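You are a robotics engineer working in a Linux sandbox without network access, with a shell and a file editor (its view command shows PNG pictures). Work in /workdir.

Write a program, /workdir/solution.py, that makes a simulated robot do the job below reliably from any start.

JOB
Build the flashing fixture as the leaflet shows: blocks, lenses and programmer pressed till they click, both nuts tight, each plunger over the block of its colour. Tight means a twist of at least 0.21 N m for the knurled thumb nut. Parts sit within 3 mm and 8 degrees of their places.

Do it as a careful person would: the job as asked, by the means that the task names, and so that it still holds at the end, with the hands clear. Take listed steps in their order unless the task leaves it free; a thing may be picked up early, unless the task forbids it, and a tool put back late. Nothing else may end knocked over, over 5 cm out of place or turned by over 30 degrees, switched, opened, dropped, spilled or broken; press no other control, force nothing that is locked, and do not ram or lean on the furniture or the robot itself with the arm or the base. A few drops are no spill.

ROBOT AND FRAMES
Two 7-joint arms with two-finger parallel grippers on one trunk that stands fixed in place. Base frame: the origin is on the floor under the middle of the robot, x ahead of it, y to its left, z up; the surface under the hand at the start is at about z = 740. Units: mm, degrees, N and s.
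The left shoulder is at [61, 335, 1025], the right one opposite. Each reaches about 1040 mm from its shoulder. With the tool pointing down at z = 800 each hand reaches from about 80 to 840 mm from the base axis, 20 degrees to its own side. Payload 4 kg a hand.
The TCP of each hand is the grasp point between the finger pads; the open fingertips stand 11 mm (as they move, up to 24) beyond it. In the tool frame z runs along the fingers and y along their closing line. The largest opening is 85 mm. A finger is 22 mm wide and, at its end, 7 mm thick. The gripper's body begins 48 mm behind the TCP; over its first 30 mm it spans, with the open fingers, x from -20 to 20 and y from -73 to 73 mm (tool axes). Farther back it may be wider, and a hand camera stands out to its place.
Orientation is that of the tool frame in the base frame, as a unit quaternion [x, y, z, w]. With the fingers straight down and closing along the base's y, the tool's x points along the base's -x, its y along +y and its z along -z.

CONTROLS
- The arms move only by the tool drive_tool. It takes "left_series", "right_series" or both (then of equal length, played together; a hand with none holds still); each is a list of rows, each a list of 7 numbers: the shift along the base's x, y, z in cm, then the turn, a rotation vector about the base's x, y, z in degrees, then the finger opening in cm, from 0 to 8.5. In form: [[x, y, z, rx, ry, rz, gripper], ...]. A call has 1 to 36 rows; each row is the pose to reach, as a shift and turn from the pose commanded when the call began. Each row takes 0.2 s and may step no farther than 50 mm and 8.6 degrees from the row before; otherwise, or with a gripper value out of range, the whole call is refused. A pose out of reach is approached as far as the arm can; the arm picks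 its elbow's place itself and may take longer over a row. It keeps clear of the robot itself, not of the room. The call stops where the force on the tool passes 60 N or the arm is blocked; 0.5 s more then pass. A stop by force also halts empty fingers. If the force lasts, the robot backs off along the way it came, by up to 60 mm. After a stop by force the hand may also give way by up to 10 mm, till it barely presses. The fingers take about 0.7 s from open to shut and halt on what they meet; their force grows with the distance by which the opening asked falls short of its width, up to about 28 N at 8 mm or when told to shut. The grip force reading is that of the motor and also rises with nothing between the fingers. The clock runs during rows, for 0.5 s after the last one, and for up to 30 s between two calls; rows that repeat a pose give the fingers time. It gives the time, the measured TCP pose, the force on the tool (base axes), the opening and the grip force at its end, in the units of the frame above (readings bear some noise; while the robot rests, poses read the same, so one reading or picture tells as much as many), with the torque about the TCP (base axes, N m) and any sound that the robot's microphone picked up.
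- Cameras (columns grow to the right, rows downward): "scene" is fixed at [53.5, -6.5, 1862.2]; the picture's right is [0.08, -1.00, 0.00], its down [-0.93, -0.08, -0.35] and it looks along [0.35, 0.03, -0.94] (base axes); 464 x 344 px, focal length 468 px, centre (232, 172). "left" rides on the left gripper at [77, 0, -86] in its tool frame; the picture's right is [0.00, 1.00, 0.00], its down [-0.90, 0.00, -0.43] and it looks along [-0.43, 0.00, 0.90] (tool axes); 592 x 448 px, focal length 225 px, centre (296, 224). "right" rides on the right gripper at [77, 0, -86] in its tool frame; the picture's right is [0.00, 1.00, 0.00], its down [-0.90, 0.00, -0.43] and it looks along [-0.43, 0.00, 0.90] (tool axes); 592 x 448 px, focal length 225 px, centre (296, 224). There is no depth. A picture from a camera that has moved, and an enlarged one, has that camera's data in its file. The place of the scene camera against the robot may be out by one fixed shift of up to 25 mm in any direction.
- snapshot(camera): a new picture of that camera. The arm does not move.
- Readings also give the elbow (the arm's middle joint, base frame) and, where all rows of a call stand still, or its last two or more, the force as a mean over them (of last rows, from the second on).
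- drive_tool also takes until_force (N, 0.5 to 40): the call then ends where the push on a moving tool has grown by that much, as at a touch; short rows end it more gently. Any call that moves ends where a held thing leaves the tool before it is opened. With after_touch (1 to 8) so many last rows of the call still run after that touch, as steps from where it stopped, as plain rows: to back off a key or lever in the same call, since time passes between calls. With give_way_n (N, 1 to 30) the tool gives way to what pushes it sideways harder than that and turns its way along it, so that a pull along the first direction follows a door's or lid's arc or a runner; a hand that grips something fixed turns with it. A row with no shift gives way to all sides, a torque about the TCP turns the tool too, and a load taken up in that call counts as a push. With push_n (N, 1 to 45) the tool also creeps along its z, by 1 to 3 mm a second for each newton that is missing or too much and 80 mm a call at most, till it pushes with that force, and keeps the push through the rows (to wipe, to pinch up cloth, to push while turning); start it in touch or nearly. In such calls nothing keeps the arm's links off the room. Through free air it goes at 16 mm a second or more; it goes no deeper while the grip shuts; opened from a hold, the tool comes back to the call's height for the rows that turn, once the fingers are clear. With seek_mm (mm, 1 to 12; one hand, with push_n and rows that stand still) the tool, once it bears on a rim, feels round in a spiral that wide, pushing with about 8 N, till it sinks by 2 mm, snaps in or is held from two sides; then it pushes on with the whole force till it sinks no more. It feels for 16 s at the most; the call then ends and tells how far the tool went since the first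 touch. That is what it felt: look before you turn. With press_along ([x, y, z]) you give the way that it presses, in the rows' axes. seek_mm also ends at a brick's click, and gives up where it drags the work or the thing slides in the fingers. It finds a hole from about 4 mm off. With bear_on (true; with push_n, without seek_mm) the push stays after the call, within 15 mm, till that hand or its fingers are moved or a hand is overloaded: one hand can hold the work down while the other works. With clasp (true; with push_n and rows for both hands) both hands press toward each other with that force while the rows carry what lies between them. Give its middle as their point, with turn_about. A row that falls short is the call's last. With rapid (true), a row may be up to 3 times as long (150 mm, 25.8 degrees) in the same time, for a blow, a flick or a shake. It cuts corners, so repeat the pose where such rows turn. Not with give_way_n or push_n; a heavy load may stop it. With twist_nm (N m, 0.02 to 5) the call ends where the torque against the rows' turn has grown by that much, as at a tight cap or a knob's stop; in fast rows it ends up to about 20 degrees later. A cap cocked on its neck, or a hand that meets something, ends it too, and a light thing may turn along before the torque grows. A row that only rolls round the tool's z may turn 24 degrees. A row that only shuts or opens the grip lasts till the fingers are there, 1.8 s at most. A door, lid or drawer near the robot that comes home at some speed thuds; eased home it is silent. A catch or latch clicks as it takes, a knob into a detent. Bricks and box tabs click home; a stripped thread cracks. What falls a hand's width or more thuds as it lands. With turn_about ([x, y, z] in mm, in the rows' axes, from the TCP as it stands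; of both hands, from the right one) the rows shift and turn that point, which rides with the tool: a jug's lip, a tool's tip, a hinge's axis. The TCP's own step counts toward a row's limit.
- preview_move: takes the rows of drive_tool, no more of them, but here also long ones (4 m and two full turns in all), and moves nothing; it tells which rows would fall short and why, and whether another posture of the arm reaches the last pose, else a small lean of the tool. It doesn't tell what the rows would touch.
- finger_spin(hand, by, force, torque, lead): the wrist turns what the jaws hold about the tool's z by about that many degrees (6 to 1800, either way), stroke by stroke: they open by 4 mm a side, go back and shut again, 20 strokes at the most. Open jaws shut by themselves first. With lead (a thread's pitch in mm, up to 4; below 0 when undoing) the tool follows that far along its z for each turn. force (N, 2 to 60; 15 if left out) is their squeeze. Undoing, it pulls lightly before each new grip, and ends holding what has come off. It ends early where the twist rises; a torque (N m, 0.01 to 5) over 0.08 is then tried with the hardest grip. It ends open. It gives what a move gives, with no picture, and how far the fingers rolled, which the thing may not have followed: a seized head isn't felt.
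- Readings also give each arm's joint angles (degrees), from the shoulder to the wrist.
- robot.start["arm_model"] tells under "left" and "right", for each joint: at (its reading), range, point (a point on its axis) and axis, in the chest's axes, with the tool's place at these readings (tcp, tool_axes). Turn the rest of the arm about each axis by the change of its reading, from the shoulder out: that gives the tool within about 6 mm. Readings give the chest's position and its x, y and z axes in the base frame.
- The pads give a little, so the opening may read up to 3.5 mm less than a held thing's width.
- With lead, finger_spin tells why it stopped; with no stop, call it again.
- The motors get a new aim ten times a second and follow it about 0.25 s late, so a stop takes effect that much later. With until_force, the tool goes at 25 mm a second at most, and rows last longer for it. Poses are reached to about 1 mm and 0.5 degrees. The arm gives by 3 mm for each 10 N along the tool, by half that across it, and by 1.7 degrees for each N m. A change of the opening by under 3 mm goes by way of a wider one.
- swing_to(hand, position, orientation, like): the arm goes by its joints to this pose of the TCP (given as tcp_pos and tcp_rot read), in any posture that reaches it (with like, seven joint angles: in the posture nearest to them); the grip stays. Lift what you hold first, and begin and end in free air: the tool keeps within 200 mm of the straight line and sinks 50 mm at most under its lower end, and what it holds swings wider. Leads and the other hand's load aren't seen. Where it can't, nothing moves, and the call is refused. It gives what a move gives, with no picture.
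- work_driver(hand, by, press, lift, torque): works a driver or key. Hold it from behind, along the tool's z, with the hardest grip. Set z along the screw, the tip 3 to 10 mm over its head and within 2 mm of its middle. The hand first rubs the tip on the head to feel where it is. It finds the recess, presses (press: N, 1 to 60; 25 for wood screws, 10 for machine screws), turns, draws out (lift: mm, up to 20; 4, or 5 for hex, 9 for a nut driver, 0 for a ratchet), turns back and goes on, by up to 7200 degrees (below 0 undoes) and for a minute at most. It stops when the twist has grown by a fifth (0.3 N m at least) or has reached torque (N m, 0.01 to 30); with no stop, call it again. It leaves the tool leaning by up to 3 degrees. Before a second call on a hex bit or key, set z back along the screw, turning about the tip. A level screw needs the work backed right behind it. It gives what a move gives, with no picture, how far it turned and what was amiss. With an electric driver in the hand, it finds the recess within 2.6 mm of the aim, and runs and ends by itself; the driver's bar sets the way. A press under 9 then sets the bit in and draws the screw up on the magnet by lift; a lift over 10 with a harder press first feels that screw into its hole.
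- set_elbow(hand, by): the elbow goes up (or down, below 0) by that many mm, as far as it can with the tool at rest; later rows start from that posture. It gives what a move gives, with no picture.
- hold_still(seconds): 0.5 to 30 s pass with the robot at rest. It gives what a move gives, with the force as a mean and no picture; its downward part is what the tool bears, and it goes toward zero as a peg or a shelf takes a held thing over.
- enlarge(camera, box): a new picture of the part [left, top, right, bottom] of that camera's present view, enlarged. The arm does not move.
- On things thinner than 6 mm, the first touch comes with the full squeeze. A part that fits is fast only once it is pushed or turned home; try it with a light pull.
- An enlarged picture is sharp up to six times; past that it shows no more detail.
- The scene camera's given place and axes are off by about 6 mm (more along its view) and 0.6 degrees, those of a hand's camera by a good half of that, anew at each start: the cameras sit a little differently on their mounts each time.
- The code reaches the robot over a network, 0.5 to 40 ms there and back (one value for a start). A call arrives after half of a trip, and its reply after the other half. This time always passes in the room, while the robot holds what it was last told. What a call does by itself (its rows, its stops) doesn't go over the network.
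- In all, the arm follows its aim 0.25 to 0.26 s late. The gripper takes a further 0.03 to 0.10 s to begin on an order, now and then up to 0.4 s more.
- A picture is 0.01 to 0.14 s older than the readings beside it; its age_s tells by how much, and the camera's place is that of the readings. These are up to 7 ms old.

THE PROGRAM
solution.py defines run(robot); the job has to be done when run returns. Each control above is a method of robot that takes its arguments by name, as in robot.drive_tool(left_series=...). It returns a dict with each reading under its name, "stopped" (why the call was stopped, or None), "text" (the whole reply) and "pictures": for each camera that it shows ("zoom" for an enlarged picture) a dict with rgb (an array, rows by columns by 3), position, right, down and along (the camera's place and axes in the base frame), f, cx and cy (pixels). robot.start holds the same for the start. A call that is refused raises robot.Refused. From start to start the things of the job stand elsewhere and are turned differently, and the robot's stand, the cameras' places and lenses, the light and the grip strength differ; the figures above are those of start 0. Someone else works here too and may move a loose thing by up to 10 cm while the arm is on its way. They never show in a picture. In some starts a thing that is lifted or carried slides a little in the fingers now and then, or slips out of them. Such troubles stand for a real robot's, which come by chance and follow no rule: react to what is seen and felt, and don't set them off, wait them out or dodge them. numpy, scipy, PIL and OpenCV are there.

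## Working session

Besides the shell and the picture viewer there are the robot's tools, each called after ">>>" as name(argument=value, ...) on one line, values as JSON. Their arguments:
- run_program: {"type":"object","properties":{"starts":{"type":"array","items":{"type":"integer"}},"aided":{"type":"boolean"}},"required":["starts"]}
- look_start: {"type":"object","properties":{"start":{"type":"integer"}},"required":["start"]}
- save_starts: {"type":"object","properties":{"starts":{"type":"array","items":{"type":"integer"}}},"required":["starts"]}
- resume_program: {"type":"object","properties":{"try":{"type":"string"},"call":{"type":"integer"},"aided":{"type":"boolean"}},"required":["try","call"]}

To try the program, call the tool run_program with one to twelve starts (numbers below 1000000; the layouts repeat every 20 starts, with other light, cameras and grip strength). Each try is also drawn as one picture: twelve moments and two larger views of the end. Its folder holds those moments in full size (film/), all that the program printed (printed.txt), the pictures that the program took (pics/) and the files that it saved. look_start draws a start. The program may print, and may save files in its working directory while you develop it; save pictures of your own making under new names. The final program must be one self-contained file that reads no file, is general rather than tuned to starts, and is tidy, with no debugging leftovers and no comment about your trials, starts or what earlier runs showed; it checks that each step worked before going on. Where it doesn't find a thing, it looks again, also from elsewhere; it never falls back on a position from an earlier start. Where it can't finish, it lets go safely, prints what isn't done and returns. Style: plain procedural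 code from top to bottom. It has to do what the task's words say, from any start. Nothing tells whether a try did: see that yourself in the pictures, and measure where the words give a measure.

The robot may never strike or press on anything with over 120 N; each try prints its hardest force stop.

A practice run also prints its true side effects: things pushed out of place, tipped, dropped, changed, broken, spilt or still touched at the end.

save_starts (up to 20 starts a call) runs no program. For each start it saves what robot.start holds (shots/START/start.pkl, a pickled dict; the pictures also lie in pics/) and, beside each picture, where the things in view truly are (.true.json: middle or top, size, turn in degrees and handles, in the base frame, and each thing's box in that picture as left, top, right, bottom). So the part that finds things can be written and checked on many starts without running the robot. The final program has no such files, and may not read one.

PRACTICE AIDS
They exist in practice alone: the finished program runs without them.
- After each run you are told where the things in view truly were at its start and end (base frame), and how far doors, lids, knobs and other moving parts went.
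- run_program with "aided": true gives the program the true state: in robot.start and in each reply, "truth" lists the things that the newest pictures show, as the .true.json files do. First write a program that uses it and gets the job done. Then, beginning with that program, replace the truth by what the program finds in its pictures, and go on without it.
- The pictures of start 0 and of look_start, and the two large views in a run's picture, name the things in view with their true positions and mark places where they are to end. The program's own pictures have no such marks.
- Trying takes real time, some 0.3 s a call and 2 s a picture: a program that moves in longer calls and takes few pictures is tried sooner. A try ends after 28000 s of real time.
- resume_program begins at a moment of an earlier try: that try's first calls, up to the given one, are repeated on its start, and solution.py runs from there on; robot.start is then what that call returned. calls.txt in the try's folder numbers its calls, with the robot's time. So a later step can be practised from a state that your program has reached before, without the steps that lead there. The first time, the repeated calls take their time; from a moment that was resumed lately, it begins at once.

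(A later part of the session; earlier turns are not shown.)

```bash
cd /workdir; cat src/a_geometry.py src/b_shapes.py
```

```text
"""Builds the flashing fixture: finds each part with the hand cameras, fits it, and checks it.

Units are mm, degrees and N. A pose is a 4 x 4 matrix in the robot's base frame.
"""
from contextlib import suppress

import cv2
import numpy as np
from numpy.linalg import inv as inverse
from scipy.spatial import cKDTree
from scipy.spatial.transform import Rotation

UP = np.array([0.0, 0.0, 1.0])


# ---------------------------------------------------------------- poses and solids

def shift(x=0.0, y=0.0, z=0.0):
    pose = np.eye(4)
    pose[:3, 3] = x, y, z
    return pose


def turn(x=0.0, y=0.0, z=0.0):
    """A pure rotation, given as a rotation vector in degrees."""
    pose = np.eye(4)
    pose[:3, :3] = cv2.Rodrigues(np.radians([x, y, z]))[0]
    return pose


def apply(pose, points):
    return np.asarray(points, float) @ pose[:3, :3].T + pose[:3, 3]


def nudged(pose, step):
    """The pose shifted by step[:3] and turned about its own origin by step[3:], in base axes."""
    result = turn(*step[3:]) @ pose
    result[:3, 3] = pose[:3, 3] + step[:3]
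    return result


def between(start, end):
    """The step for which nudged(start, step) is end."""
    spin = Rotation.from_matrix(end[:3, :3] @ start[:3, :3].T).as_rotvec(degrees=True)
    return np.concatenate([end[:3, 3] - start[:3, 3], spin])


def unit(vectors):
    vectors = np.asarray(vectors, float)
    return vectors / np.maximum(np.linalg.norm(vectors, axis=-1, keepdims=True), 1e-9)


def angle(a, b):
    return np.degrees(np.arccos(np.clip(unit(a) @ unit(b), -1, 1)))


def apart(a, b):
    """Horizontal distance between two poses."""
    return np.linalg.norm(a[:2, 3] - b[:2, 3])


def heading(vector):
    return np.degrees(np.arctan2(vector[1], vector[0]))


def box(length, width, low, high, x=0.0, y=0.0):
    """A solid is its middle, its half sizes, and whether it is round about z."""
    return [x, y, (low + high) / 2, length / 2, width / 2, (high - low) / 2, 0]


def rod(diameter, low, high, x=0.0, y=0.0):
    return [x, y, (low + high) / 2, diameter / 2, diameter / 2, (high - low) / 2, 1]


def distance_to(solids, points):
    """Distance of each point from the nearest solid; negative inside."""
    nearest = np.full(len(points), np.inf)
    for solid in solids:
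        d = np.abs(points - solid[:3])
        if solid[6]:
            d = np.column_stack([np.hypot(d[:, 0], d[:, 1]) - solid[3], d[:, 2] - solid[5]])
        else:
            d = d - solid[3:6]
        outside = np.maximum(d, 0)
        nearest = np.minimum(nearest, np.sqrt((outside * outside).sum(1)) + np.minimum(d.max(1), 0))
    return nearest


def hidden_by(solids, eye, points, margin=-0.2):
    """Whether the line from the eye to each point passes through a solid grown by margin."""
    solids = np.array(solids)[:, None]
    rays = points - eye
    rays[np.abs(rays) < 1e-6] = 1e-6
    origin, half = eye - solids[..., :3], solids[..., 3:6] + margin
    a, b = (-half - origin) / rays, (half - origin) / rays
    enter, leave = np.minimum(a, b).max(2), np.maximum(a, b).min(2)
    square = (rays[:, :2] ** 2).sum(1)
    middle = -(rays[:, :2] * origin[..., :2]).sum(2) / square
    spread = middle ** 2 - ((origin[..., :2] ** 2).sum(2) - half[..., 0] ** 2) / square
    root = np.where(solids[..., 6], np.sqrt(np.maximum(spread, 0)), np.inf)
    enter, leave = np.maximum(enter, middle - root), np.minimum(leave, middle + root)
    return ((enter < leave) & (enter < 1) & (leave > 0)).any(0)


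def line(start, end, spacing):
    """Points along a line, each with its tangent, as rows of six."""
    start, end = np.asarray(start, float), np.asarray(end, float)
    count = max(2, round(np.linalg.norm(end - start) / spacing))
    points = start + np.outer((np.arange(count) + 0.5) / count, end - start)
    return np.hstack([points, np.tile(unit(end - start), (count, 1))])


def circle(diameter, z, x=0.0, y=0.0, spacing=1.5):
    a = np.linspace(0, 2 * np.pi, max(10, round(np.pi * diameter / spacing)), endpoint=False)
    cos, sin, r = np.cos(a), np.sin(a), diameter / 2
    return np.column_stack([x + r * cos, y + r * sin, z + 0 * a, -sin, cos, 0 * a])


def rectangle(length, width, z, x=0.0, y=0.0, spacing=1.5):
    corners = [(x + i * length / 2, y + j * width / 2, z) for i, j in ((-1, -1), (1, -1), (1, 1), (-1, 1))]
    return np.vstack([line(corners[k - 1], corners[k], spacing) for k in range(4)])


def creases(solid, spacing=1.5):
    """The edges of a solid, as points with tangents."""
    x, y, z, a, b, c, is_round = solid
    if is_round:
        return np.vstack([circle(2 * a, z + s * c, x, y, spacing) for s in (-1, 1)])
    uprights = [line((x + i * a, y + j * b, z - c), (x + i * a, y + j * b, z + c), spacing)
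                for i in (-1, 1) for j in (-1, 1)]
    return np.vstack([rectangle(2 * a, 2 * b, z + s * c, x, y, spacing) for s in (-1, 1)] + uprights)


def skin(solid, spacing):
    """Points all over the surface of a solid."""
    x, y, z, a, b, c, is_round = solid
    grid = [np.linspace(-half, half, 2 + int(2 * half / spacing)) for half in (a, b, c)]
    points = np.stack(np.meshgrid(*grid), -1).reshape(-1, 3)
    points = points[(np.abs(points) > np.array([a, b, c]) - 1e-6).any(1)]
    if is_round:
        points[:, :2] *= np.minimum(1, a / np.maximum(np.hypot(*points[:, :2].T), 1e-6))[:, None]
    return points + (x, y, z)


# ---------------------------------------------------------------- the things of the job

TABLE = 740.0
DECK = 24.0
POSTS = (-115.0, 115.0)
SOCKETS = {"red": -62.0, "yellow": 0.0, "blue": 62.0}
LAMPS = {"green": (-88.0, -44.0), "red": (-26.0, -44.0)}
HEADER = (86.0, -46.0)

# Hue and its tolerance, then the ranges of saturation and of brightness against the table's.
PAINTS = dict(red=(0, 12, 0.35, 1, 0.15, 9), orange=(22, 9, 0.4, 1, 0.15, 9), yellow=(50, 18, 0.24, 1, 0.15, 9),
              green=(130, 35, 0.3, 1, 0.15, 9), blue=(224, 14, 0.42, 1, 0.15, 9), deck=(212, 10, 0.18, 0.62, 0.3, 9),
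              white=(0, 180, 0, 0.25, 0.7, 9), bright=(0, 180, 0, 0.25, 1.2, 9), dark=(0, 180, 0, 0.3, 0, 0.78),
              brass=(42, 24, 0.03, 1, 0.4, 9), table=(0, 180, 0, 0.22, 0.5, 1.7))


def shape(solids, coat, marks=(), sharp=None, spacing=1.5, **more):
    """A thing's solids, points that show its paint, its edges (those of the sharp solids, and marks) and its skin.

    A part also has its period (the turn after which it looks the same; 0 if it is round), its holds (the turn,
    width, foot and top of each place where the fingers may grip) and its rests (the tilts about x and y in
    which it can lie, the usual one first, each with its period).
    """
    sharp = solids if sharp is None else sharp
    points = np.vstack([skin(solid, 3.5 if min(solid[3:5]) < 30 else 5 if solid[3] > 97 else 12) for solid in solids])
    points = points[distance_to(solids, points) > -0.5]
    middle = (points.min(0) + points.max(0)) / 2
    return dict(solids=solids, coat=np.asarray(coat, float)[:, :3], barrels=[solid for solid in sharp if solid[6]],
                edges=np.vstack([creases(solid, spacing) for solid in sharp] + list(marks)), skin=points,
                middle=middle, radius=np.linalg.norm(points - middle, axis=1).max(), **more)


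def base_shape():
    slab = [box(279.6, 115.6, 0, DECK - 1)]
    posts = [rod(10, DECK, 95, x) for x in POSTS] + [rod(8, 95, 114.3, x) for x in POSTS]
    walls = [box(31 if j else 3, 3 if j else 31, DECK, DECK + 6, x + 14 * i, 14 * j)
             for x in SOCKETS.values() for i, j in ((-1, 0), (1, 0), (0, -1), (0, 1))]
    collars = [rod(16.1, DECK, DECK + 3, *lamp) for lamp in LAMPS.values()]
    pegs = [rod(8, DECK + 3, DECK + 13, *lamp) for lamp in LAMPS.values()]
    header = [box(30.2, 10.2, DECK, DECK + 6, *HEADER)]
    marks = [circle(3.2, DECK + 0.1, x + i, j, 0.8) for x in SOCKETS.values() for i in (-6, 6) for j in (-6, 6)]
    marks += [rectangle(30.9, 30.9, DECK + 6, x) for x in SOCKETS.values()]
    marks += [circle(size, DECK + z, *lamp) for lamp in LAMPS.values() for size, z in ((22, 0.1), (16.1, 3))]
    marks += [creases(header[0], 2.5), creases(slab[0], 6)]
    return shape(slab + posts + walls + collars + pegs + header, rectangle(266, 104, DECK, spacing=15), marks, posts, 4,
                 surround=rectangle(310, 146, DECK, spacing=15))


def tray_shape(fittings, marks=()):
    rim = [box(309 if j else 4, 4 if j else 238, 0, 10, 152.5 * i, 117 * j) for i, j in ((-1, 0), (1, 0), (0, -1), (0, 1))]
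    marks = [rectangle(length, length - 71, z, spacing=12) for length, z in ((309, 0), (309, 10), (302, 4))] + list(marks)
    return shape([box(309, 238, 0, 4)] + rim + fittings, rectangle(298, 227, 8, spacing=15), marks, fittings, 4,
                 surround=rectangle(333, 262, 8, spacing=15))


def leaflet_shape():
    steps = [box(193 - 0.62 * z, 420, z, z + 16, 0.31 * z) for z in range(0, 256, 16)]
    corners = [(-98, -211, 2), (60, -211, 257), (60, 211, 257), (-98, 211, 2)]
    marks = [line(corners[k - 1], corners[k], 10) for k in range(4)]
    surround = [line((-110, -205, 4), (-110, 205, 4), 20)] + [line((-94, y, 4), (-94, 1.2 * y, 4), 5) for y in (-215, 215)]
    return shape(steps, line((-94, -208, 4), (-94, 208, 4), 10), marks, [], surround=np.vstack(surround))


def strip_shape(width, height, hole):
    holes = [circle(10.85, height, x) for x in POSTS] + [circle(hole, height, x) for x in SOCKETS.values()]
    return shape([box(259.8, width, 0, height)], rectangle(252, width - 9, height, spacing=10), holes, spacing=4,
                 surround=rectangle(276, width + 14, height, spacing=10), period=180,
                 holds=[(0, width, 0, height)], rests=[(0, 0, 180)])


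def tube_shape(diameter, height):
    marks = [circle(12.5, 0), circle(12.5, height)]
    return shape([rod(diameter, 0, height)], circle((diameter + 12.5) / 2, height), marks,
                 period=0, flips=True, holds=[(0, diameter, 0, height)], rests=[(0, 0, 0), (0, 90, 180)])


def block_shape():
    body = [box(24, 24, 0.6, 15.3)]
    pins = [rod(2.2, 15, 25, i, j) for i in (-6, 6) for j in (-6, 6)]
    return shape(body + pins, skin(box(19, 19, 3, 13), 8), sharp=body,
                 pins=np.vstack([line((*pin[:2], 17), (*pin[:2], 25), 1) for pin in pins]),
                 period=90, holds=[(0, 24, 1, 15)], rests=[(0, 0, 90), (0, 90, 360), (0, 180, 90)])


def lens_shape():
    solids = [rod(15.9, 0, 8.3), rod(13, 8.3, 12.8), rod(7, 12.8, 15.5)]
    lens = shape(solids, skin(rod(11, 3, 12), 5), [circle(15.9, 0)], [], dome=(7.95, 8.25),
                 period=0, holds=[(0, 16, 0, 8.5)], rests=[(0, 0, 0), (0, 90, 360), (0, 135, 360), (0, 180, 0)])
    return dict(lens, barrels=solids[:1])


def programmer_shape():
    solids = [box(35.1, 13.6, 8.1, 28.9), box(26, 6, 0, 8.1)]
    return shape(solids, skin(box(31, 10, 11, 26), 9), [rectangle(9, 3.4, 30)],
                 period=180, holds=[(0, 14, 9, 29), (90, 36, 9, 29)],
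                 rests=[(0, 0, 180), (0, 90, 360), (90, 0, 360), (0, 180, 180)])


def ring_shape():
    return shape([rod(48.1, 6.7, 15.7), rod(39.5, 0, 6.7)], circle(43, 15.7, spacing=5), [circle(37.7, 15.7), circle(33, 0)],
                 period=0, holds=[(0, 48, 7, 16)], rests=[(0, 0, 0), (0, 90, 360), (0, 180, 0)])


def nut_shape():
    return shape([rod(30, 4.9, 14.9), rod(16, 0, 4.9)], circle(20, 15, spacing=3), [circle(10.3, 0), circle(10.3, 14.9)],
                 period=0, holds=[(0, 30, 5, 15)], rests=[(0, 0, 0), (0, 90, 360), (0, 180, 0)])


def plunger_shape():
    head, shaft = rod(22, 0, 12), rod(8, -35, 0)
    plunger = shape([head, shaft, rod(18, 12, 14), rod(5.1, -38, -35)], skin(rod(16, 3, 10), 6),
                    [circle(18, 14), circle(5.15, -38)], [head],
                    period=0, holds=[(0, 22, 0, 12), (0, 8, -34, -10)],
                    rests=[(0, 79, 360), (0, 94, 360), (0, 108, 360), (0, 180, 0)], usual=2)
    return dict(plunger, barrels=[head, shaft])


SHAPES = {
    "base": base_shape(),
    "rail tray": tray_shape([box(8, 124, 4, 16, x, 36) for x in (-92, 92)]),
    "rack tray": tray_shape([box(23.6, 170, 4, 34, 106.3), box(12, 34, 4, 10.3, -104, -64)],
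                            [circle(9, 34, 106.3, y) for y in SOCKETS.values()]),
    "leaflet": leaflet_shape(),
    "block": block_shape(),
    "lens": lens_shape(),
    "programmer": programmer_shape(),
    "bush": tube_shape(22, 16),
    "plate": strip_shape(53.8, 8, 40.8),
    "ring": ring_shape(),
    "sleeve": tube_shape(19.9, 40),
    "bar": strip_shape(28.2, 10, 8.7),
    "nut": nut_shape(),
    "plunger": plunger_shape(),
}

KIT = [("base", "deck"), ("rail tray", "dark"), ("rack tray", "dark"), ("leaflet", "bright"), ("plate", "orange"),
       ("bar", "bright"), ("programmer", "orange"), *[("lens", colour) for colour in LAMPS],
       *[(kind, colour) for kind in ("block", "plunger") for colour in SOCKETS],
       *[("bush", "brass")] * 2, *[("ring", "white")] * 3, *[("sleeve", "dark")] * 2, *[("nut", "white")] * 2]

things = []


def fingertip_reach(gap):
    """How far the fingertips stand beyond the TCP at this opening."""
    return np.interp(gap, (0, 15, 30, 45, 60, 72, 85), (23.8, 24.3, 23.6, 21.7, 18.8, 15.5, 10.9))


def finger_solids(gap):
    tip = fingertip_reach(gap)
    solids = [box(40, 146, -100, -48)]
    for side in (-1, 1):
        for length, inner, outer, low, high in ((22, 0, 7, -38, 0), (23, 7, 13.5, -38, -5.5),
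                                                (30, 0, 21, -44, -31), (36, 0, 34, -56, -37), (38, 0, 44, -75, -56)):
            outer = min(outer, 75 - gap / 2)
            solids.append(box(length, outer - inner, tip + low, tip + high, 0, side * (gap + inner + outer) / 2))
    return solids


WRIST_SOLIDS = [rod(92, -360, -85), box(38, 46, -130, -77, 78), box(28, 46, -130, -76, -45), box(60, 92, -185, -130, 55)]
```

```bash
cd /workdir; cat src/c_vision.py; cat dev/p11.py; cat dev/lib.py
```

```text
# ---------------------------------------------------------------- fitting shapes to pictures

def project(picture, points):
    """Pixel coordinates of points in the base frame; a pixel's middle is at a whole number."""
    local = (np.asarray(points, float) - picture["eye"][:3, 3]) @ picture["eye"][:3, :3]
    return picture["centre"] + picture["f"] * local[..., :2] / np.maximum(local[..., 2:], 1.0)


def on_level(picture, pixels, z):
    """The points at height z that these pixels show."""
    flat = (np.asarray(pixels, float) - picture["centre"]) / picture["f"]
    rays = flat @ picture["eye"][:3, :2].T + picture["eye"][:3, 2]
    return picture["eye"][:3, 3] + rays * (z - picture["eye"][2, 3]) / np.minimum(rays[..., 2:], -0.05)


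def sample(image, pixels):
    pixels = np.asarray(pixels, np.float32)
    return cv2.remap(image, pixels[..., 0], pixels[..., 1], cv2.INTER_LINEAR, borderMode=cv2.BORDER_REPLICATE)


def scale_at(picture, point):
    """Pixels to a millimetre at a point."""
    return picture["f"] / max((point - picture["eye"][:3, 3]) @ picture["eye"][:3, 2], 1.0)


def middle_of(thing, pose=None):
    return apply(thing["pose"] if pose is None else pose, thing["middle"])


def in_sight(eye, points, subject, screens=()):
    """Whether each point can be seen from the eye, past the screens and all things but the subject."""
    screens = [*screens] + [(thing["solids"], thing["pose"], middle_of(thing), thing["radius"])
                            for thing in things if thing is not subject and thing["pose"] is not None]
    seen, rays = np.ones(len(points), bool), unit(points - eye)
    for solids, pose, middle, radius in screens:
        near = seen & (((middle - eye) ** 2).sum() - (rays @ (middle - eye)) ** 2 < radius ** 2)
        if near.any():
            back = inverse(pose)
            seen[near] = ~hidden_by(solids, apply(back, eye), apply(back, points[near]), -0.4)
    return seen


def in_view(picture, points, subject=None):
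    """Whether each point lies in the picture, hidden neither by the hand nor by any thing but the subject."""
    pixels = project(picture, points)
    seen = ((pixels > 3) & (pixels < np.array(picture["image"].shape[1::-1]) - 4)).all(1)
    fingers = (finger_solids(picture["gap"]), picture["tool"], picture["tool"][:3, 3], 90)
    seen[seen] = in_sight(picture["eye"][:3, 3], points[seen], subject, [fingers])
    return seen


def outline(shape, eye):
    """The edges of a shape that show from the eye, all in the shape's own frame."""
    edges = [shape["edges"]]
    for x, y, z, r, _, half, _ in shape["barrels"]:
        away = np.hypot(eye[0] - x, eye[1] - y)
        for side in (-1, 1) if away > 1.5 * r else ():
            a = np.arctan2(eye[1] - y, eye[0] - x) + side * np.arccos(r / away)
            foot = np.array([x + r * np.cos(a), y + r * np.sin(a), z])
            edges.append(line(foot - half * UP, foot + half * UP, 1.5))
    if "dome" in shape:
        r, z = shape["dome"]
        sight = eye - z * UP
        near = r / np.linalg.norm(sight)
        across = unit(np.cross(sight, (0.6, 0.8, 0.0)))
        axes = np.array([across, np.cross(unit(sight), across), unit(sight)])
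        rim = circle(2 * r * np.sqrt(1 - near ** 2), r * near, spacing=1.0)
        rim = np.hstack([rim[:, :3] @ axes + z * UP, rim[:, 3:] @ axes])
        edges.append(rim[rim[:, 2] > z])
    edges = np.vstack(edges)
    return edges[~hidden_by(shape["solids"], eye, edges[:, :3])]


def drawn(shape, pose, picture):
    """Where a shape's edges should show: their points, pixels and normals, and the share in view."""
    edges = outline(shape, apply(inverse(pose), picture["eye"][:3, 3]))
    points = apply(pose, edges[:, :3])
    pixels = project(picture, points)
    along = project(picture, points + 0.1 * edges[:, 3:] @ pose[:3, :3].T) - pixels
    useful = np.linalg.norm(along, axis=1) > 0.025 * scale_at(picture, pose[:3, 3])
    keep = useful & in_view(picture, points, shape)
    return points[keep], pixels[keep], unit(along[keep])[:, ::-1] * (1, -1), keep.sum() / max(useful.sum(), 1)


def edge_offsets(picture, pixels, normals, reach):
    """How far along each normal the likeliest edge lies, within reach pixels, and its contrast."""
    steps = np.arange(-np.ceil(reach) - 1.5, np.ceil(reach) + 1.6, 0.5)
    profile = sample(picture["image"], pixels[:, None] + steps[:, None] * normals[:, None])
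    slope = np.linalg.norm(profile[:, 4:] - profile[:, :-4], axis=2)
    steps = steps[3:-3]
    left, middle, right = slope[:, :-2], slope[:, 1:-1], slope[:, 2:]
    peaks = (middle >= left) & (middle >= right)
    best = np.argmax(peaks * np.sqrt(middle) * np.exp(-(steps / reach) ** 2), axis=1)
    left, middle, right, peaks = (a[np.arange(len(best)), best] for a in (left, middle, right, peaks))
    fine = 0.25 * (right - left) / np.maximum(2 * middle - left - right, 1e-3)
    return steps[best] + np.clip(fine, -0.25, 0.25), middle * peaks


def pull_on(picture, points, normals):
    """Pixels that each point moves along its normal for a millimetre along the base's axes."""
    axes = picture["eye"][:3, :3]
    local = (points - picture["eye"][:3, 3]) @ axes
    inward = -(normals * local[:, :2]).sum(1) / local[:, 2]
    return picture["f"] / local[:, 2:] * np.column_stack([normals, inward]) @ axes.T


def fit(shape, guess, pictures, slack, reaches=(2.5, 1.5, 0.8, 0.5), axes=np.eye(3)):
    """Moves a shape onto the edges in the pictures.

    slack is how far the guess may be out along and about the given axes; reaches are the
    distances in mm within which edges are looked for, round by round. Gives the pose, and the
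    matrix that tells how firmly the edges fix it.
    """
    frame = np.kron(np.eye(2), axes)
    stiffness = frame @ np.diag(1 / np.square(slack)) @ frame.T
    pose, firmness = guess, np.zeros((6, 6))
    for reach in reaches:
        rows, offsets, weights, limits = [], [], [], []
        for picture in pictures:
            points, pixels, normals, _ = drawn(shape, pose, picture)
            if len(points) < 8:
                continue
            limit = max(1.5, reach * scale_at(picture, pose[:3, 3]))
            offset, contrast = edge_offsets(picture, pixels, normals, limit)
            pull = pull_on(picture, points, normals)
            rows.append(np.hstack([pull, np.radians(np.cross(points - pose[:3, 3], pull))]))
            offsets.append(offset)
            weights.append(np.clip((contrast - picture["grain"]) / 20, 0, 1))
            limits.append(np.full(len(points), limit))
        if not rows:
            break
        rows, offsets, weights, limits = map(np.concatenate, (rows, offsets, weights, limits))
        step, so_far = np.zeros(6), between(guess, pose)
        for share in (0.8, 0.5, 0.3, 0.3):
            trust = weights / (1 + ((offsets - rows @ step) / (share * limits)) ** 2) ** 2
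            firmness = (rows.T * trust / 4) @ rows
            step = np.linalg.solve(firmness + stiffness, (rows.T * trust / 4) @ offsets - stiffness @ so_far)
        pose = nudged(pose, step)
    return pose, firmness


def support(shape, pose, picture, within=0.45):
    """The share of a shape's edges that the picture bears out, and the share that is in view."""
    _, pixels, normals, share = drawn(shape, pose, picture)
    if len(pixels) < 8:
        return 0.0, 0.0
    limit = max(1.0, within * scale_at(picture, pose[:3, 3]))
    offset, contrast = edge_offsets(picture, pixels, normals, limit)
    strength = np.clip((contrast - picture["grain"]) / 12, 0, 1)
    return float(np.mean(strength * (np.abs(offset) < limit))), share
exec(open('/workdir/dev/lib.py').read())
P=load_state('022_start311',3); ps=P[44:47]; t=thing_of('programmer'); t['pose']=None
find_small([t],ps,True,'orange'); g=t['pose']; print(g[:3,3],heading(g[:3,0]))
pts=nearby(cloud(t),g)
for fam in grips(t):
    c,grip,w=fam[0]
    r=[(round(strain('right',p@inverse(grip)),2),round(strain('right',shift(z=HOVER)@p@inverse(grip)),2),round(squeeze_of(p@inverse(grip),w,w+16,pts,.1),1)) for p in twins(t,g)]
    if angle(grip[:3,2],-UP)<62: print(w,round(angle(grip[:3,2],-UP)),np.array(r).tolist())
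print(sorted((round(np.linalg.norm(apply(o['pose'],o['skin'])[:,:2]-g[:2,3],axis=1).min()),name_of(o)) for o in things if o is not t and o['pose'] is not None)[:3])
print(things[3]['pose'], things[3]['score'])
for fam in grips(t)[3:5]:
  c,grip,w=fam[0]
  for p in twins(t,g):
    T=p@inverse(grip); print(round(strain('right',T),2),clearance(finger_solids(w)+finger_solids(w+16)[1:],T,pts[0]),clearance(WRIST_SOLIDS,T,pts[1]))
mont([overlay(p,known(p),1) for p in (P[9],P[10],P[11])],3,'a.png')
import glob, pickle, sys, time, json, os
exec(''.join(open(f).read() for f in sorted(glob.glob('/workdir/src/*.py'))))
np.set_printoptions(precision=2, suppress=True, linewidth=200)
def load_pics(d):
    out=[]
    with open(os.path.join(d,'pics.pkl'),'rb') as f:
        while True:
            try: out.append(pickle.load(f))
            except EOFError: return out
            if out[-1]['rgb'].ndim<3: out[-1]['rgb']=np.ascontiguousarray(cv2.imdecode(out[-1]['rgb'],1)[...,::-1])
def mont(ims,cols,out,size=None):
    ims=[np.clip(i,0,255).astype(np.uint8) for i in ims]
    ims=[cv2.cvtColor(i,cv2.COLOR_GRAY2RGB) if i.ndim==2 else i for i in ims]
    if size: ims=[cv2.resize(i,size,interpolation=cv2.INTER_AREA) for i in ims]
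    h=max(i.shape[0] for i in ims); w=max(i.shape[1] for i in ims)
    rows=-(-len(ims)//cols); M=np.zeros((rows*h,cols*w,3),np.uint8)
    for k,i in enumerate(ims): M[k//cols*h:k//cols*h+i.shape[0],k%cols*w:k%cols*w+i.shape[1]]=i
    cv2.imwrite(out,M[...,::-1])
def overlay(picture,items,up=2,crop=None,colour=(255,0,255)):
    im=cv2.resize(picture['rgb'],None,fx=up,fy=up,interpolation=cv2.INTER_CUBIC)
    allp=[]
    for shape,pose in items:
        _,px,_,_=drawn(shape,pose,picture); allp.append(px)
        for u,v in (px+.5)*up-.5: 
            if 0<=round(v)<im.shape[0] and 0<=round(u)<im.shape[1]: im[round(v),round(u)]=colour
            if up>1 and 0<=round(v)<im.shape[0]-1 and 0<=round(u)<im.shape[1]-1: im[round(v):round(v)+2,round(u):round(u)+2]=colour
    if crop:
        px=np.vstack(allp)
        if len(px):
            c=((px.min(0)+px.max(0))/2*up).astype(int); 
            im=cv2.getRectSubPix(im,(crop,crop),(float(c[0]),float(c[1])))
    return im
def load(s):
    d=(glob.glob(f'/workdir/runs/01[01]_start{s}'))[0]
    P=load_pics(d); T=pickle.load(open(d+'/truth.pkl','rb'))
    cal=pickle.load(open('/workdir/dev/cal.pkl','rb'))[s]
    for h in HANDS: robot_state[h]=dict(mount=MOUNT@cal[h][1],held=None)
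    P=[develop(p) for p in P]
    things[:] = [dict(SHAPES[kind], kind=kind, paint=paint, pose=None, fitted=False) for kind, paint in KIT]
    for h in HANDS: robot_state[h]['grey']=table_grey([p for p in P if p['hand']==h and p['f']<450])
    return P,T,cal
def mosaic(pics,z=744,res=1.5,xr=(170,1050),yr=(-720,760)):
    X,Y=np.meshgrid(np.arange(xr[1],xr[0],-res),np.arange(yr[1],yr[0],-res),indexing='ij')
    pts=np.stack([X,Y,0*X+z],-1); best=np.full(X.shape,1e9); out=np.zeros(X.shape+(3,),np.float32)
    for p in pics:
        px=project(p,pts); ok=(px>2).all(-1)&(px[...,0]<589)&(px[...,1]<430)
        d=np.hypot(X-p['eye'][0,3],Y-p['eye'][1,3]); d[~ok]=1e9
        m=d<best; best[m]=d[m]; out[m]=sample(p['rgb'].astype(np.float32),px)[m]
    return out
def load_run(d):
    P=load_pics(d)
    things[:] = [dict(SHAPES[kind], kind=kind, paint=paint, pose=None, fitted=False) for kind, paint in KIT]
    for p in P:
        robot_state[p['hand']]=dict(mount=p['mount'],grey=p['grey'],held=None); develop(p)
    return P
def subjects(d):
    P=load_run(d); out={}
    for l in open(d+'/log.txt'):
        if l.startswith('SUBJECT'): _,i,k=l.split(); out.setdefault(int(k),[]).append(P[int(i)-1])
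    return out
def restore(p):
    for t,q in zip(things,p['poses']): t['pose']=q
def log(*a): pass
def truth_error(*a): return None
def load_state(d,k=0):
    d=glob.glob('/workdir/runs/'+d)[0]; P=load_pics(d); S=pickle.load(open(f'{d}/state{k}.pkl','rb'))
    things[:] = [dict(SHAPES[kind], kind=kind, paint=paint, **t) for (kind, paint),t in zip(KIT,S['things'])]
    for h in HANDS: robot_state[h]=dict(S['arms'][h],held=None,grip=None)
    shape=(len(np.arange(*PLAN[1],PLAN_STEP)),len(np.arange(*PLAN[0],PLAN_STEP)))
    robot_state['table']=cv2.distanceTransform(np.unpackbits(S['table'])[:shape[0]*shape[1]].reshape(shape),cv2.DIST_L2,5)*PLAN_STEP
    return [develop(p) for p in P]
def known(p): return [(t,t['pose']) for t in things if t['pose'] is not None and len(showing([p],t,t['pose']))]
```

```bash
cd /workdir; cat src/c_zfinding.py
```

```text
# ---------------------------------------------------------------- finding things

PLAN, PLAN_STEP = ((100, 1200), (-850, 850)), 3.0
CARRIERS = ("base", "rail tray", "rack tray", "plate", "bar")


def painted(picture, paint):
    """The mask of the pixels that have this paint."""
    if paint not in picture:
        hue, tolerance, *ranges = PAINTS[paint]
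        h, s, v = cv2.split(cv2.cvtColor(picture["image"] / robot_state[picture["hand"]]["grey"], cv2.COLOR_RGB2HSV))
        picture[paint] = ((np.abs((h - hue + 180) % 360 - 180) <= tolerance) & (s >= ranges[0]) & (s <= ranges[1])
                          & (v >= ranges[2]) & (v <= ranges[3]))
    return np.float32(picture[paint])


def table_grey(pictures):
    """The colour that the bare table has in a camera's pictures."""
    pixels = np.vstack([picture["image"][::6, ::6].reshape(-1, 3) for picture in pictures])
    _, saturation, value = cv2.cvtColor(pixels[None], cv2.COLOR_RGB2HSV)[0].T
    return np.median(pixels[(saturation < 0.35) & (value > np.percentile(value, 35))], axis=0)


def rating(thing, pose, pictures):
    """How well the pictures that show the place bear the thing out there, from 0 to 1."""
    total, weight = 0.0, 1e-6
    coat = apply(pose, thing["coat"])
    for picture in pictures:
        edges, share = support(thing, pose, picture)
        seen = in_view(picture, coat, thing)
        if seen.any():
            paint = sample(painted(picture, thing["paint"]), project(picture, coat[seen])[None]).mean()
            total += share ** 2 * edges * min(1.0, paint / 0.7)
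            weight += share ** 2
    return total / max(weight, 0.1)


def showing(pictures, thing, pose):
    """The pictures in whose frame a thing at this pose lies, wholly or in part."""
    middle = middle_of(thing, pose)
    return [picture for picture in pictures
            if (np.abs(project(picture, middle) - np.array(picture["image"].shape[1::-1]) / 2)
                < np.array(picture["image"].shape[1::-1]) / 2 + 0.6 * thing["radius"] * scale_at(picture, middle)).all()]


def coarse(picture, point):
    """A copy of the picture at about a pixel to the mm at a point, with its edges sorted by direction."""
    factor = min(1.0, round(1.1 / scale_at(picture, point), 1) or 0.1)
    if factor not in picture["copies"]:
        image = cv2.resize(picture["image"], None, fx=factor, fy=factor, interpolation=cv2.INTER_AREA)
        image = cv2.GaussianBlur(image, (0, 0), 0.4 if factor > 0.7 else 0.8)
        du, dv = (cv2.Sobel(image, cv2.CV_32F, i, 1 - i) / 4 for i in (1, 0))
        uu, uv, vv = (du * du).sum(2), (du * dv).sum(2), (dv * dv).sum(2)
        size = np.sqrt(uu + vv)
        strength = np.maximum(size - picture["grain"] / 2, 0) / (size + 12)
        layers = [strength * ((np.cos(a) ** 2 * uu + np.sin(2 * a) * uv + np.sin(a) ** 2 * vv) / (size ** 2 + 1)) ** 4
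                  for a in np.arange(12) * np.pi / 12]
        layers = np.uint8(255 * np.array(layers))
        picture["copies"][factor] = dict(tool=picture["tool"], eye=picture["eye"], gap=picture["gap"], image=layers[0],
                                         layers=layers, f=picture["f"] * factor,
                                         centre=(picture["centre"] + 0.5) * factor - 0.5)
    return picture["copies"][factor]


def slide(thing, pose, picture, reach):
    """Slides a thing's edges over the picture by up to reach mm; gives the best match and the pose there."""
    middle = middle_of(thing, pose)
    small = coarse(picture, middle)
    _, pixels, normals, share = drawn(thing, pose, small)
    if len(pixels) < 8:
        return 0.0, pose
    half = int(reach * scale_at(small, middle)) + 1
    kinds = np.round(np.arctan2(normals[:, 1], normals[:, 0]) * 12 / np.pi).astype(int) % 12
    match = sum(cv2.getRectSubPix(small["layers"][kind], (2 * half + 1,) * 2, tuple(pixel), patchType=cv2.CV_32F)
                for kind, pixel in zip(kinds, pixels.tolist())) / (255 * len(pixels))
    _, best, _, place = cv2.minMaxLoc(match)
    moved = on_level(small, project(small, middle) + place - half, middle[2])
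    return best * min(1.0, 2 * share), shift(*(moved - middle)) @ pose


def plan_view(pictures, paint, z):
    """The table from above at height z: the share of the pictures in which each spot has the paint."""
    spots = np.stack(np.meshgrid(np.arange(*PLAN[0], PLAN_STEP), np.arange(*PLAN[1], PLAN_STEP), z), -1)[:, :, 0]
    total, count = np.zeros((2,) + spots.shape[:2], np.float32)
    for picture in pictures:
        pixels = project(picture, spots)
        inside = ((pixels > 0) & (pixels < picture["image"].shape[1::-1])).all(2)
        total += inside * sample(painted(picture, paint), pixels)
        count += inside
    return total / np.maximum(count, 1)


def plan_cells(points):
    return (points[..., :2] - (PLAN[0][0], PLAN[1][0])) / PLAN_STEP


def find_table(pictures):
    """Notes for each spot of the plan view how far inside the table's edge it lies."""
    bare = np.uint8(plan_view(pictures, "table", TABLE) > 0.5)
    for thing in things:
        if thing["pose"] is not None:
            cv2.fillConvexPoly(bare, cv2.convexHull(np.int32(plan_cells(apply(thing["pose"], thing["skin"])))), 1)
    _, labels, boxes, _ = cv2.connectedComponentsWithStats(cv2.morphologyEx(bare, cv2.MORPH_OPEN, np.ones((5, 5))))
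    cells = np.argwhere(labels == 1 + np.argmax(boxes[1:, 4]))[:, ::-1]
    table = cv2.fillConvexPoly(np.zeros(bare.shape, np.float32), cv2.convexHull(np.int32(cells)), 1)
    robot_state["table"] = cv2.distanceTransform(np.uint8(table), cv2.DIST_L2, 5) * PLAN_STEP


def from_edge(points):
    """How far points lie inside the table's edge."""
    return sample(robot_state["table"], plan_cells(points))


def likely_places(thing, pictures, z, count=4):
    """The poses at height z in which a thing's coat has its paint and its surround has not."""
    view = cv2.GaussianBlur(plan_view(pictures, thing["paint"], z + thing["coat"][0, 2]), (0, 0), 0.6)
    half = int(np.linalg.norm(thing["surround"][:, :2], axis=1).max() / PLAN_STEP) + 1
    best, yaws = np.zeros((2,) + view.shape)
    for yaw in range(-90, 90, 2):
        kernel = np.zeros((2 * half + 1,) * 2, np.float32)
        for points, sign in ((thing["coat"], 1), (thing["surround"][:, :3], -1)):
            cells = np.round(apply(turn(z=yaw), points) / PLAN_STEP + half).astype(int)
            np.add.at(kernel, (cells[:, 1], cells[:, 0]), sign / len(points))
        match = cv2.filter2D(view, -1, kernel, borderType=cv2.BORDER_CONSTANT)
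        yaws[match > best] = yaw
        best = np.maximum(best, match)
    poses = []
    for _ in range(count):
        column, row = cv2.minMaxLoc(best)[3]
        poses.append(shift(PLAN[0][0] + column * PLAN_STEP, PLAN[1][0] + row * PLAN_STEP, z) @ turn(z=yaws[row, column]))
        cv2.circle(best, (column, row), 20, 0, -1)
    return poses


def accent(thing, pose, pictures):
    """How much red there is where the base has its red socket; it tells the base's two ends apart."""
    if thing["kind"] != "base":
        return 0.0
    points = apply(pose, skin(box(40, 40, DECK + 5, DECK + 6, SOCKETS["red"]), 2))
    return max([sample(painted(picture, "red"), project(picture, points)[None]).mean() for picture in pictures] + [0])


def find_large(thing, pictures, least):
    """Looks for a large thing by its outline, and notes its pose if the pictures bear it out.

    The plate and the bar lie on their rails as a rule; if they aren't found there, they may lie lower or aslant.
    """
    flat, aslant = (8, 8, 0.5, 0.1, 0.1, 4), (8, 8, 4, 3, 2, 4)
    best = (0.0, None)
    for z, slack in ((16, flat), (0, flat), (4, flat), (9, aslant)) if "holds" in thing else ((0, flat),):
        for place in likely_places(thing, pictures, TABLE + z) if best[0] < 0.65 else ():
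            for guess in (place, place @ turn(z=180)):
                views = showing(pictures, thing, guess)
                pose = fit(thing, guess, views, slack, (8, 5, 3, 2, 1.2, 0.8))[0]
                score = rating(thing, pose, views) * (1 + accent(thing, pose, views))
                best = (score, pose) if score > best[0] + 0.03 else best
    if best[0] > least:
        pose = grounded(thing, best[1]) if "holds" in thing else best[1]
        thing.update(pose=pose, score=best[0], sure=best[0] > 0.65 and tilt_of(pose) < 0.5)


def base_in(picture, base):
    """The base's pose as one picture has it, and how firmly; no firmness at all where the picture doesn't bear it out."""
    for guess in (base["pose"], *(shift(z=z) @ base["pose"] @ turn(z=yaw) for yaw in (0, -2, 2) for z in (0, -8, 8))):
        guess = guess if guess is base["pose"] else slide(base, guess, picture, 25)[1]
        pose, firmness = fit(base, guess, [picture], (4, 4, 4, 1, 1, 2), (4, 2.5, 1.5, 1, 0.6, 0.5))
        edges, share = support(base, pose, picture)
        if edges > 0.7 or share < 0.3:
            break
    return pose, firmness * (edges > 0.7 and share > 0.3)


def calibrate(base, pictures):
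    """Finds how the hand cameras sit on their mounts, and where the base is, from many views of the base."""
    for _ in range(3):
        system = np.diag(1 / np.square([10, 10, 0.1, 0.1, 0.1, 5] + [4, 4, 5, 0.4, 0.4, 0.4] * 2))
        sums = -system @ np.r_[0, 0, base["pose"][2, 3] - TABLE, 0, 0, 0,
                               np.ravel([between(MOUNT, robot_state[hand]["mount"]) for hand in HANDS])]
        for picture in showing(pictures, base, base["pose"]):
            pose, firmness = base_in(picture, base)
            axes = picture["tool"][:3, :3]
            lever = np.radians(np.cross(axes.T, pose[:3, 3] - picture["eye"][:3, 3])).T
            mount = -np.block([[axes, lever], [0 * axes, axes]])
            rows = np.hstack([np.eye(6)] + [mount * (picture["hand"] == hand) for hand in HANDS])
            system += rows.T @ firmness @ rows
            sums += rows.T @ firmness @ between(base["pose"], pose)
        steps = np.linalg.solve(system, sums).reshape(3, 6)
        base["pose"] = nudged(base["pose"], steps[0])
        for hand, step in zip(HANDS, steps[1:]):
            robot_state[hand]["mount"] = nudged(robot_state[hand]["mount"], step)
        for picture in pictures:
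            develop(picture)


def ground(points, subject, least_width=0):
    """The height of the flat top that lies next below each point, or that the point has sunk into."""
    level = np.full(len(points), TABLE)
    for thing in things:
        if thing is not subject and thing["pose"] is not None and thing["kind"] in CARRIERS:
            local = apply(inverse(thing["pose"]), points)
            for solid in thing["solids"]:
                top = thing["pose"][2, 3] + solid[2] + solid[5]
                if 2 * min(solid[3:5]) >= least_width:
                    inside = (solid[3:5] - np.abs(local[:, :2] - solid[:2])).min(1)
                    over = (inside > 0) & (points[:, 2] > top - 3 - 2 * solid[5] * (inside > 2))
                    level[over] = np.maximum(level[over], top)
    return level


def tilt_of(pose):
    return angle(pose[:3, 2], UP)


def space_under(thing, pose):
    """How far a thing at this pose would hover over what is below it; negative where it would sink in."""
    points = apply(pose, thing["skin"])
    return (points[:, 2] - ground(points, thing, 8)).min() - max(thing["skin"][:, 2].min(), 0) * (pose[2, 2] > 0.99)


def grounded(thing, pose):
    """The pose set exactly on what is below it and in one of the thing's rests, where it is nearly so."""
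    for *tilt, _ in thing["rests"]:
        wanted = tilt_of(turn(*tilt))
        if wanted in (0, 180) and abs(tilt_of(pose) - wanted) < 3.5:
            axis = UP * np.sign(pose[2, 2])
            levelled = turn(*unit(np.cross(pose[:3, 2], axis)) * angle(pose[:3, 2], axis))
            pose = shift(*middle_of(thing, pose)) @ levelled @ shift(*-middle_of(thing, pose)) @ pose
    space = space_under(thing, pose)
    return shift(z=-space) @ pose if abs(space) < 2.5 else pose


def silhouette(thing, picture, grow):
    """The mask of the pixels that a thing's solids, grown by some mm, cover."""
    mask = np.zeros(picture["image"].shape[:2], np.uint8)
    signs = np.array([(i, j, k) for i in (-1, 1) for j in (-1, 1) for k in (-1, 1)])
    for solid in thing["solids"][1 if "tray" in thing["kind"] else 0:]:
        grown = np.add(solid, (0, 0, 0, grow, grow, grow, 0))
        points = creases(grown, 4)[:, :3] if solid[6] else grown[:3] + signs * grown[3:6]
        pixels = np.clip(project(picture, apply(thing["pose"], points)), -9000, 9000)
        cv2.fillConvexPoly(mask, cv2.convexHull(np.int32(np.round(pixels))), 1)
    return mask


def patches(picture, paint=None):
    """The patches of a picture that stand out from the table and that no known thing explains.

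    What has the given paint also counts where it lies on a large thing of another colour.
    """
    scale = scale_at(picture, on_level(picture, np.array(picture["image"].shape[1::-1]) / 2, TABLE))
    background = cv2.medianBlur(picture["rgb"], min(2 * int(30 * scale) + 1, 201)) + np.float32(12)
    strange = (np.abs(np.log((picture["image"] + 12) / background)).max(2) > 0.27).astype(np.uint8)
    strange[from_edge(on_level(picture, np.moveaxis(np.indices(strange.shape)[::-1], 0, -1), TABLE)) < 7] = 0
    for thing in things:
        if thing["pose"] is not None:
            on_top = painted(picture, paint) if paint not in (None, thing["paint"]) and thing["kind"] in CARRIERS else 0
            strange[silhouette(thing, picture, 3) > on_top] = 0
    strange = cv2.morphologyEx(strange, cv2.MORPH_OPEN, np.ones((int(2 * scale) + 1,) * 2, np.uint8))
    joined = cv2.morphologyEx(strange, cv2.MORPH_CLOSE, np.ones((int(6 * scale) + 1,) * 2, np.uint8))
    count, labels, boxes, _ = cv2.connectedComponentsWithStats(joined)
    return [np.argwhere((labels == label) & (strange > 0))[:, ::-1]
            for label in range(1, count) if 50 < boxes[label, 4] / scale ** 2 < 9000]


def resting(thing, picture, pixel, any_way):
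    """The poses in which a thing might rest with its middle at this pixel."""
    poses, heights = [], TABLE + np.arange(0, 104, 2.0)
    for *tilt, period in thing["rests"] if any_way else thing["rests"][:thing.get("usual", 1)]:
        points = apply(turn(*tilt), thing["skin"] - thing["middle"])
        foot = points[points[:, 2] < points[:, 2].min() + 0.2].mean(0)
        middles = on_level(picture, pixel, heights[:, None] - foot[2])
        for yaw in range(0, max(period, 1), 12):
            levels = ground(middles + apply(turn(z=yaw), foot), thing, 20)
            for level in np.unique(levels[np.abs(levels - heights) < 1.5].round())[-2:]:
                place = on_level(picture, pixel, level - foot[2])
                poses.append(shift(*place) @ turn(z=yaw) @ turn(*tilt) @ shift(*-thing["middle"]))
    return poses


def settle_on(thing, guess, pictures):
    """Fits a loose thing, which may lean a little, to the pictures."""
    pose = grounded(thing, fit(thing, guess, pictures, (4, 4, 1.5, 3, 3, 10), (2.5, 1.5, 1.0, 0.7))[0])
    lean = 0.05 if abs(pose[2, 2]) > 0.9999 else 1.0
    return fit(thing, pose, pictures, (2, 2, 0.1, lean, lean, 4), (0.8, 0.5))[0]


def painted_part(thing, picture, patch):
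    """The spots on the table that a patch's pixels with the thing's paint show, and their area."""
    if thing["kind"] != "nut":
        patch = patch[painted(picture, thing["paint"])[patch[:, 1], patch[:, 0]] > 0]
    spots = on_level(picture, patch, TABLE + 12)
    return spots, len(spots) and len(spots) / scale_at(picture, spots.mean(0)) ** 2


def candidates(thing, picture, patch, any_way):
    """The best matches of a thing in a patch of a picture, each with its pose."""
    spots, area = painted_part(thing, picture, patch)
    if area < 25:
        return []
    low, high = spots.min(0), spots.max(0)
    pixel = project(picture, (low + high) / 2)
    reach = (high - low).max() / 2 + thing["radius"] * 0.7
    matches = [slide(thing, pose, picture, reach) for pose in resting(thing, picture, pixel, any_way)]
    return sorted(matches, key=lambda match: -match[0])[:6 if any_way else 3]


def credit(thing, pose, pictures):
    """Lowers the rating of a pose that hovers, sinks in, hardly shows, or has a fallen block's pins where none are."""
    factor = np.interp(space_under(thing, pose), (-5, -2.5, 1.5, 4), (0.5, 1, 1, 0.7))
    factor *= min(1.0, max([support(thing, pose, picture)[1] for picture in pictures] + [0]) / 0.5)
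    if "pins" in thing and tilt_of(pose) > 45 and pictures:
        pins = dict(thing, edges=thing["pins"], solids=thing["solids"][:1])
        factor *= 0.7 + 0.3 * np.mean([support(pins, pose, picture, 1.4)[0] for picture in pictures])
    return factor


def sighting(thing, guess, pictures):
    """The rating of a loose thing fitted to the pictures from a guess, and its pose."""
    views = showing(pictures, thing, guess)
    pose = settle_on(thing, guess, views)
    return rating(thing, pose, views) * credit(thing, pose, views), pose


def sightings_of(thing, regions, pictures, any_way):
    """The poses in which a thing may lie in the patches of the pictures, each with its rating.

    A thing that may lie any way up may also lean on another, so its best poses are fitted once more, more freely.
    """
    found = [sighting(thing, guess, pictures) for picture, patch in regions
             for match, guess in candidates(thing, picture, patch, any_way)
             if match > 0.15 and rating(thing, guess, [picture]) > 0.1]
    for score, pose in sorted(found, key=lambda item: -item[0])[:5] if any_way else ():
        if 0.2 < score < 0.85:
            views = showing(pictures, thing, pose)
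            pose = fit(thing, pose, views, (4, 4, 4, 10, 10, 10), (4, 3, 2.5, 1.5, 1, 0.7))[0]
            score, pose = sighting(thing, pose, pictures)
            found.append((score - 0.03, pose))
    return found


def find_small(wanted, pictures, any_way=False, paint=None):
    """Looks for small things in the pictures and notes the poses of those that it finds."""
    for _ in range(3):
        missing = [thing for thing in wanted if thing["pose"] is None]
        sorts = {(thing["kind"], thing["paint"]): thing for thing in missing}
        regions = [(picture, patch) for picture in pictures if missing for patch in patches(picture, paint)]
        found = [(score, sort, pose) for sort, thing in sorts.items()
                 for score, pose in sightings_of(thing, regions, pictures, any_way)]
        for score, sort, pose in sorted(found, key=lambda item: -item[0]):
            thing = next((t for t in missing if t["pose"] is None and (t["kind"], t["paint"]) == sort), None)
            if score > 0.42 and thing and not crowded(thing, pose):
                thing.update(pose=pose, score=score, sure=score > 0.6 and tilt_of(pose) < 0.5)
        if all(thing["pose"] is None for thing in missing):
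            break


def first_landing(picture, pixel):
    """Where the middle of a small thing that shows at a pixel would be, on the first flat top along the line of sight."""
    heights = TABLE + np.arange(0, 104, 2.0)
    levels = ground(on_level(picture, pixel, heights[:, None] + 10), None, 20)
    return on_level(picture, pixel, levels[levels > heights - 2].max() + 10)


def unexplained(thing, pictures):
    """The places where the pictures show something unknown with the thing's paint, the likeliest first."""
    places = []
    for paint, weight in ((None, 10), (thing["paint"], 1)):
        for picture in pictures:
            for patch in patches(picture, paint):
                spots, area = painted_part(thing, picture, patch)
                if area > 25:
                    place = first_landing(picture, project(picture, np.median(spots, axis=0)))
                    same = next((other for other in places if np.linalg.norm(other[1] - place) < 30), None)
                    places += [] if same else [[0.0, place]]
                    (same or places[-1])[0] += weight * min(area, 300)
    return [place for _, place in sorted(places, key=lambda item: -item[0])]


def crowded(thing, pose):
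    """Whether a thing at this pose would lie inside another."""
    points = apply(pose, thing["skin"] * 0.7 + thing["middle"] * 0.3)
    return any((distance_to(other["solids"], apply(inverse(other["pose"]), points)) < 0).mean() > 0.25
               for other in things if other is not thing and other["pose"] is not None)
```

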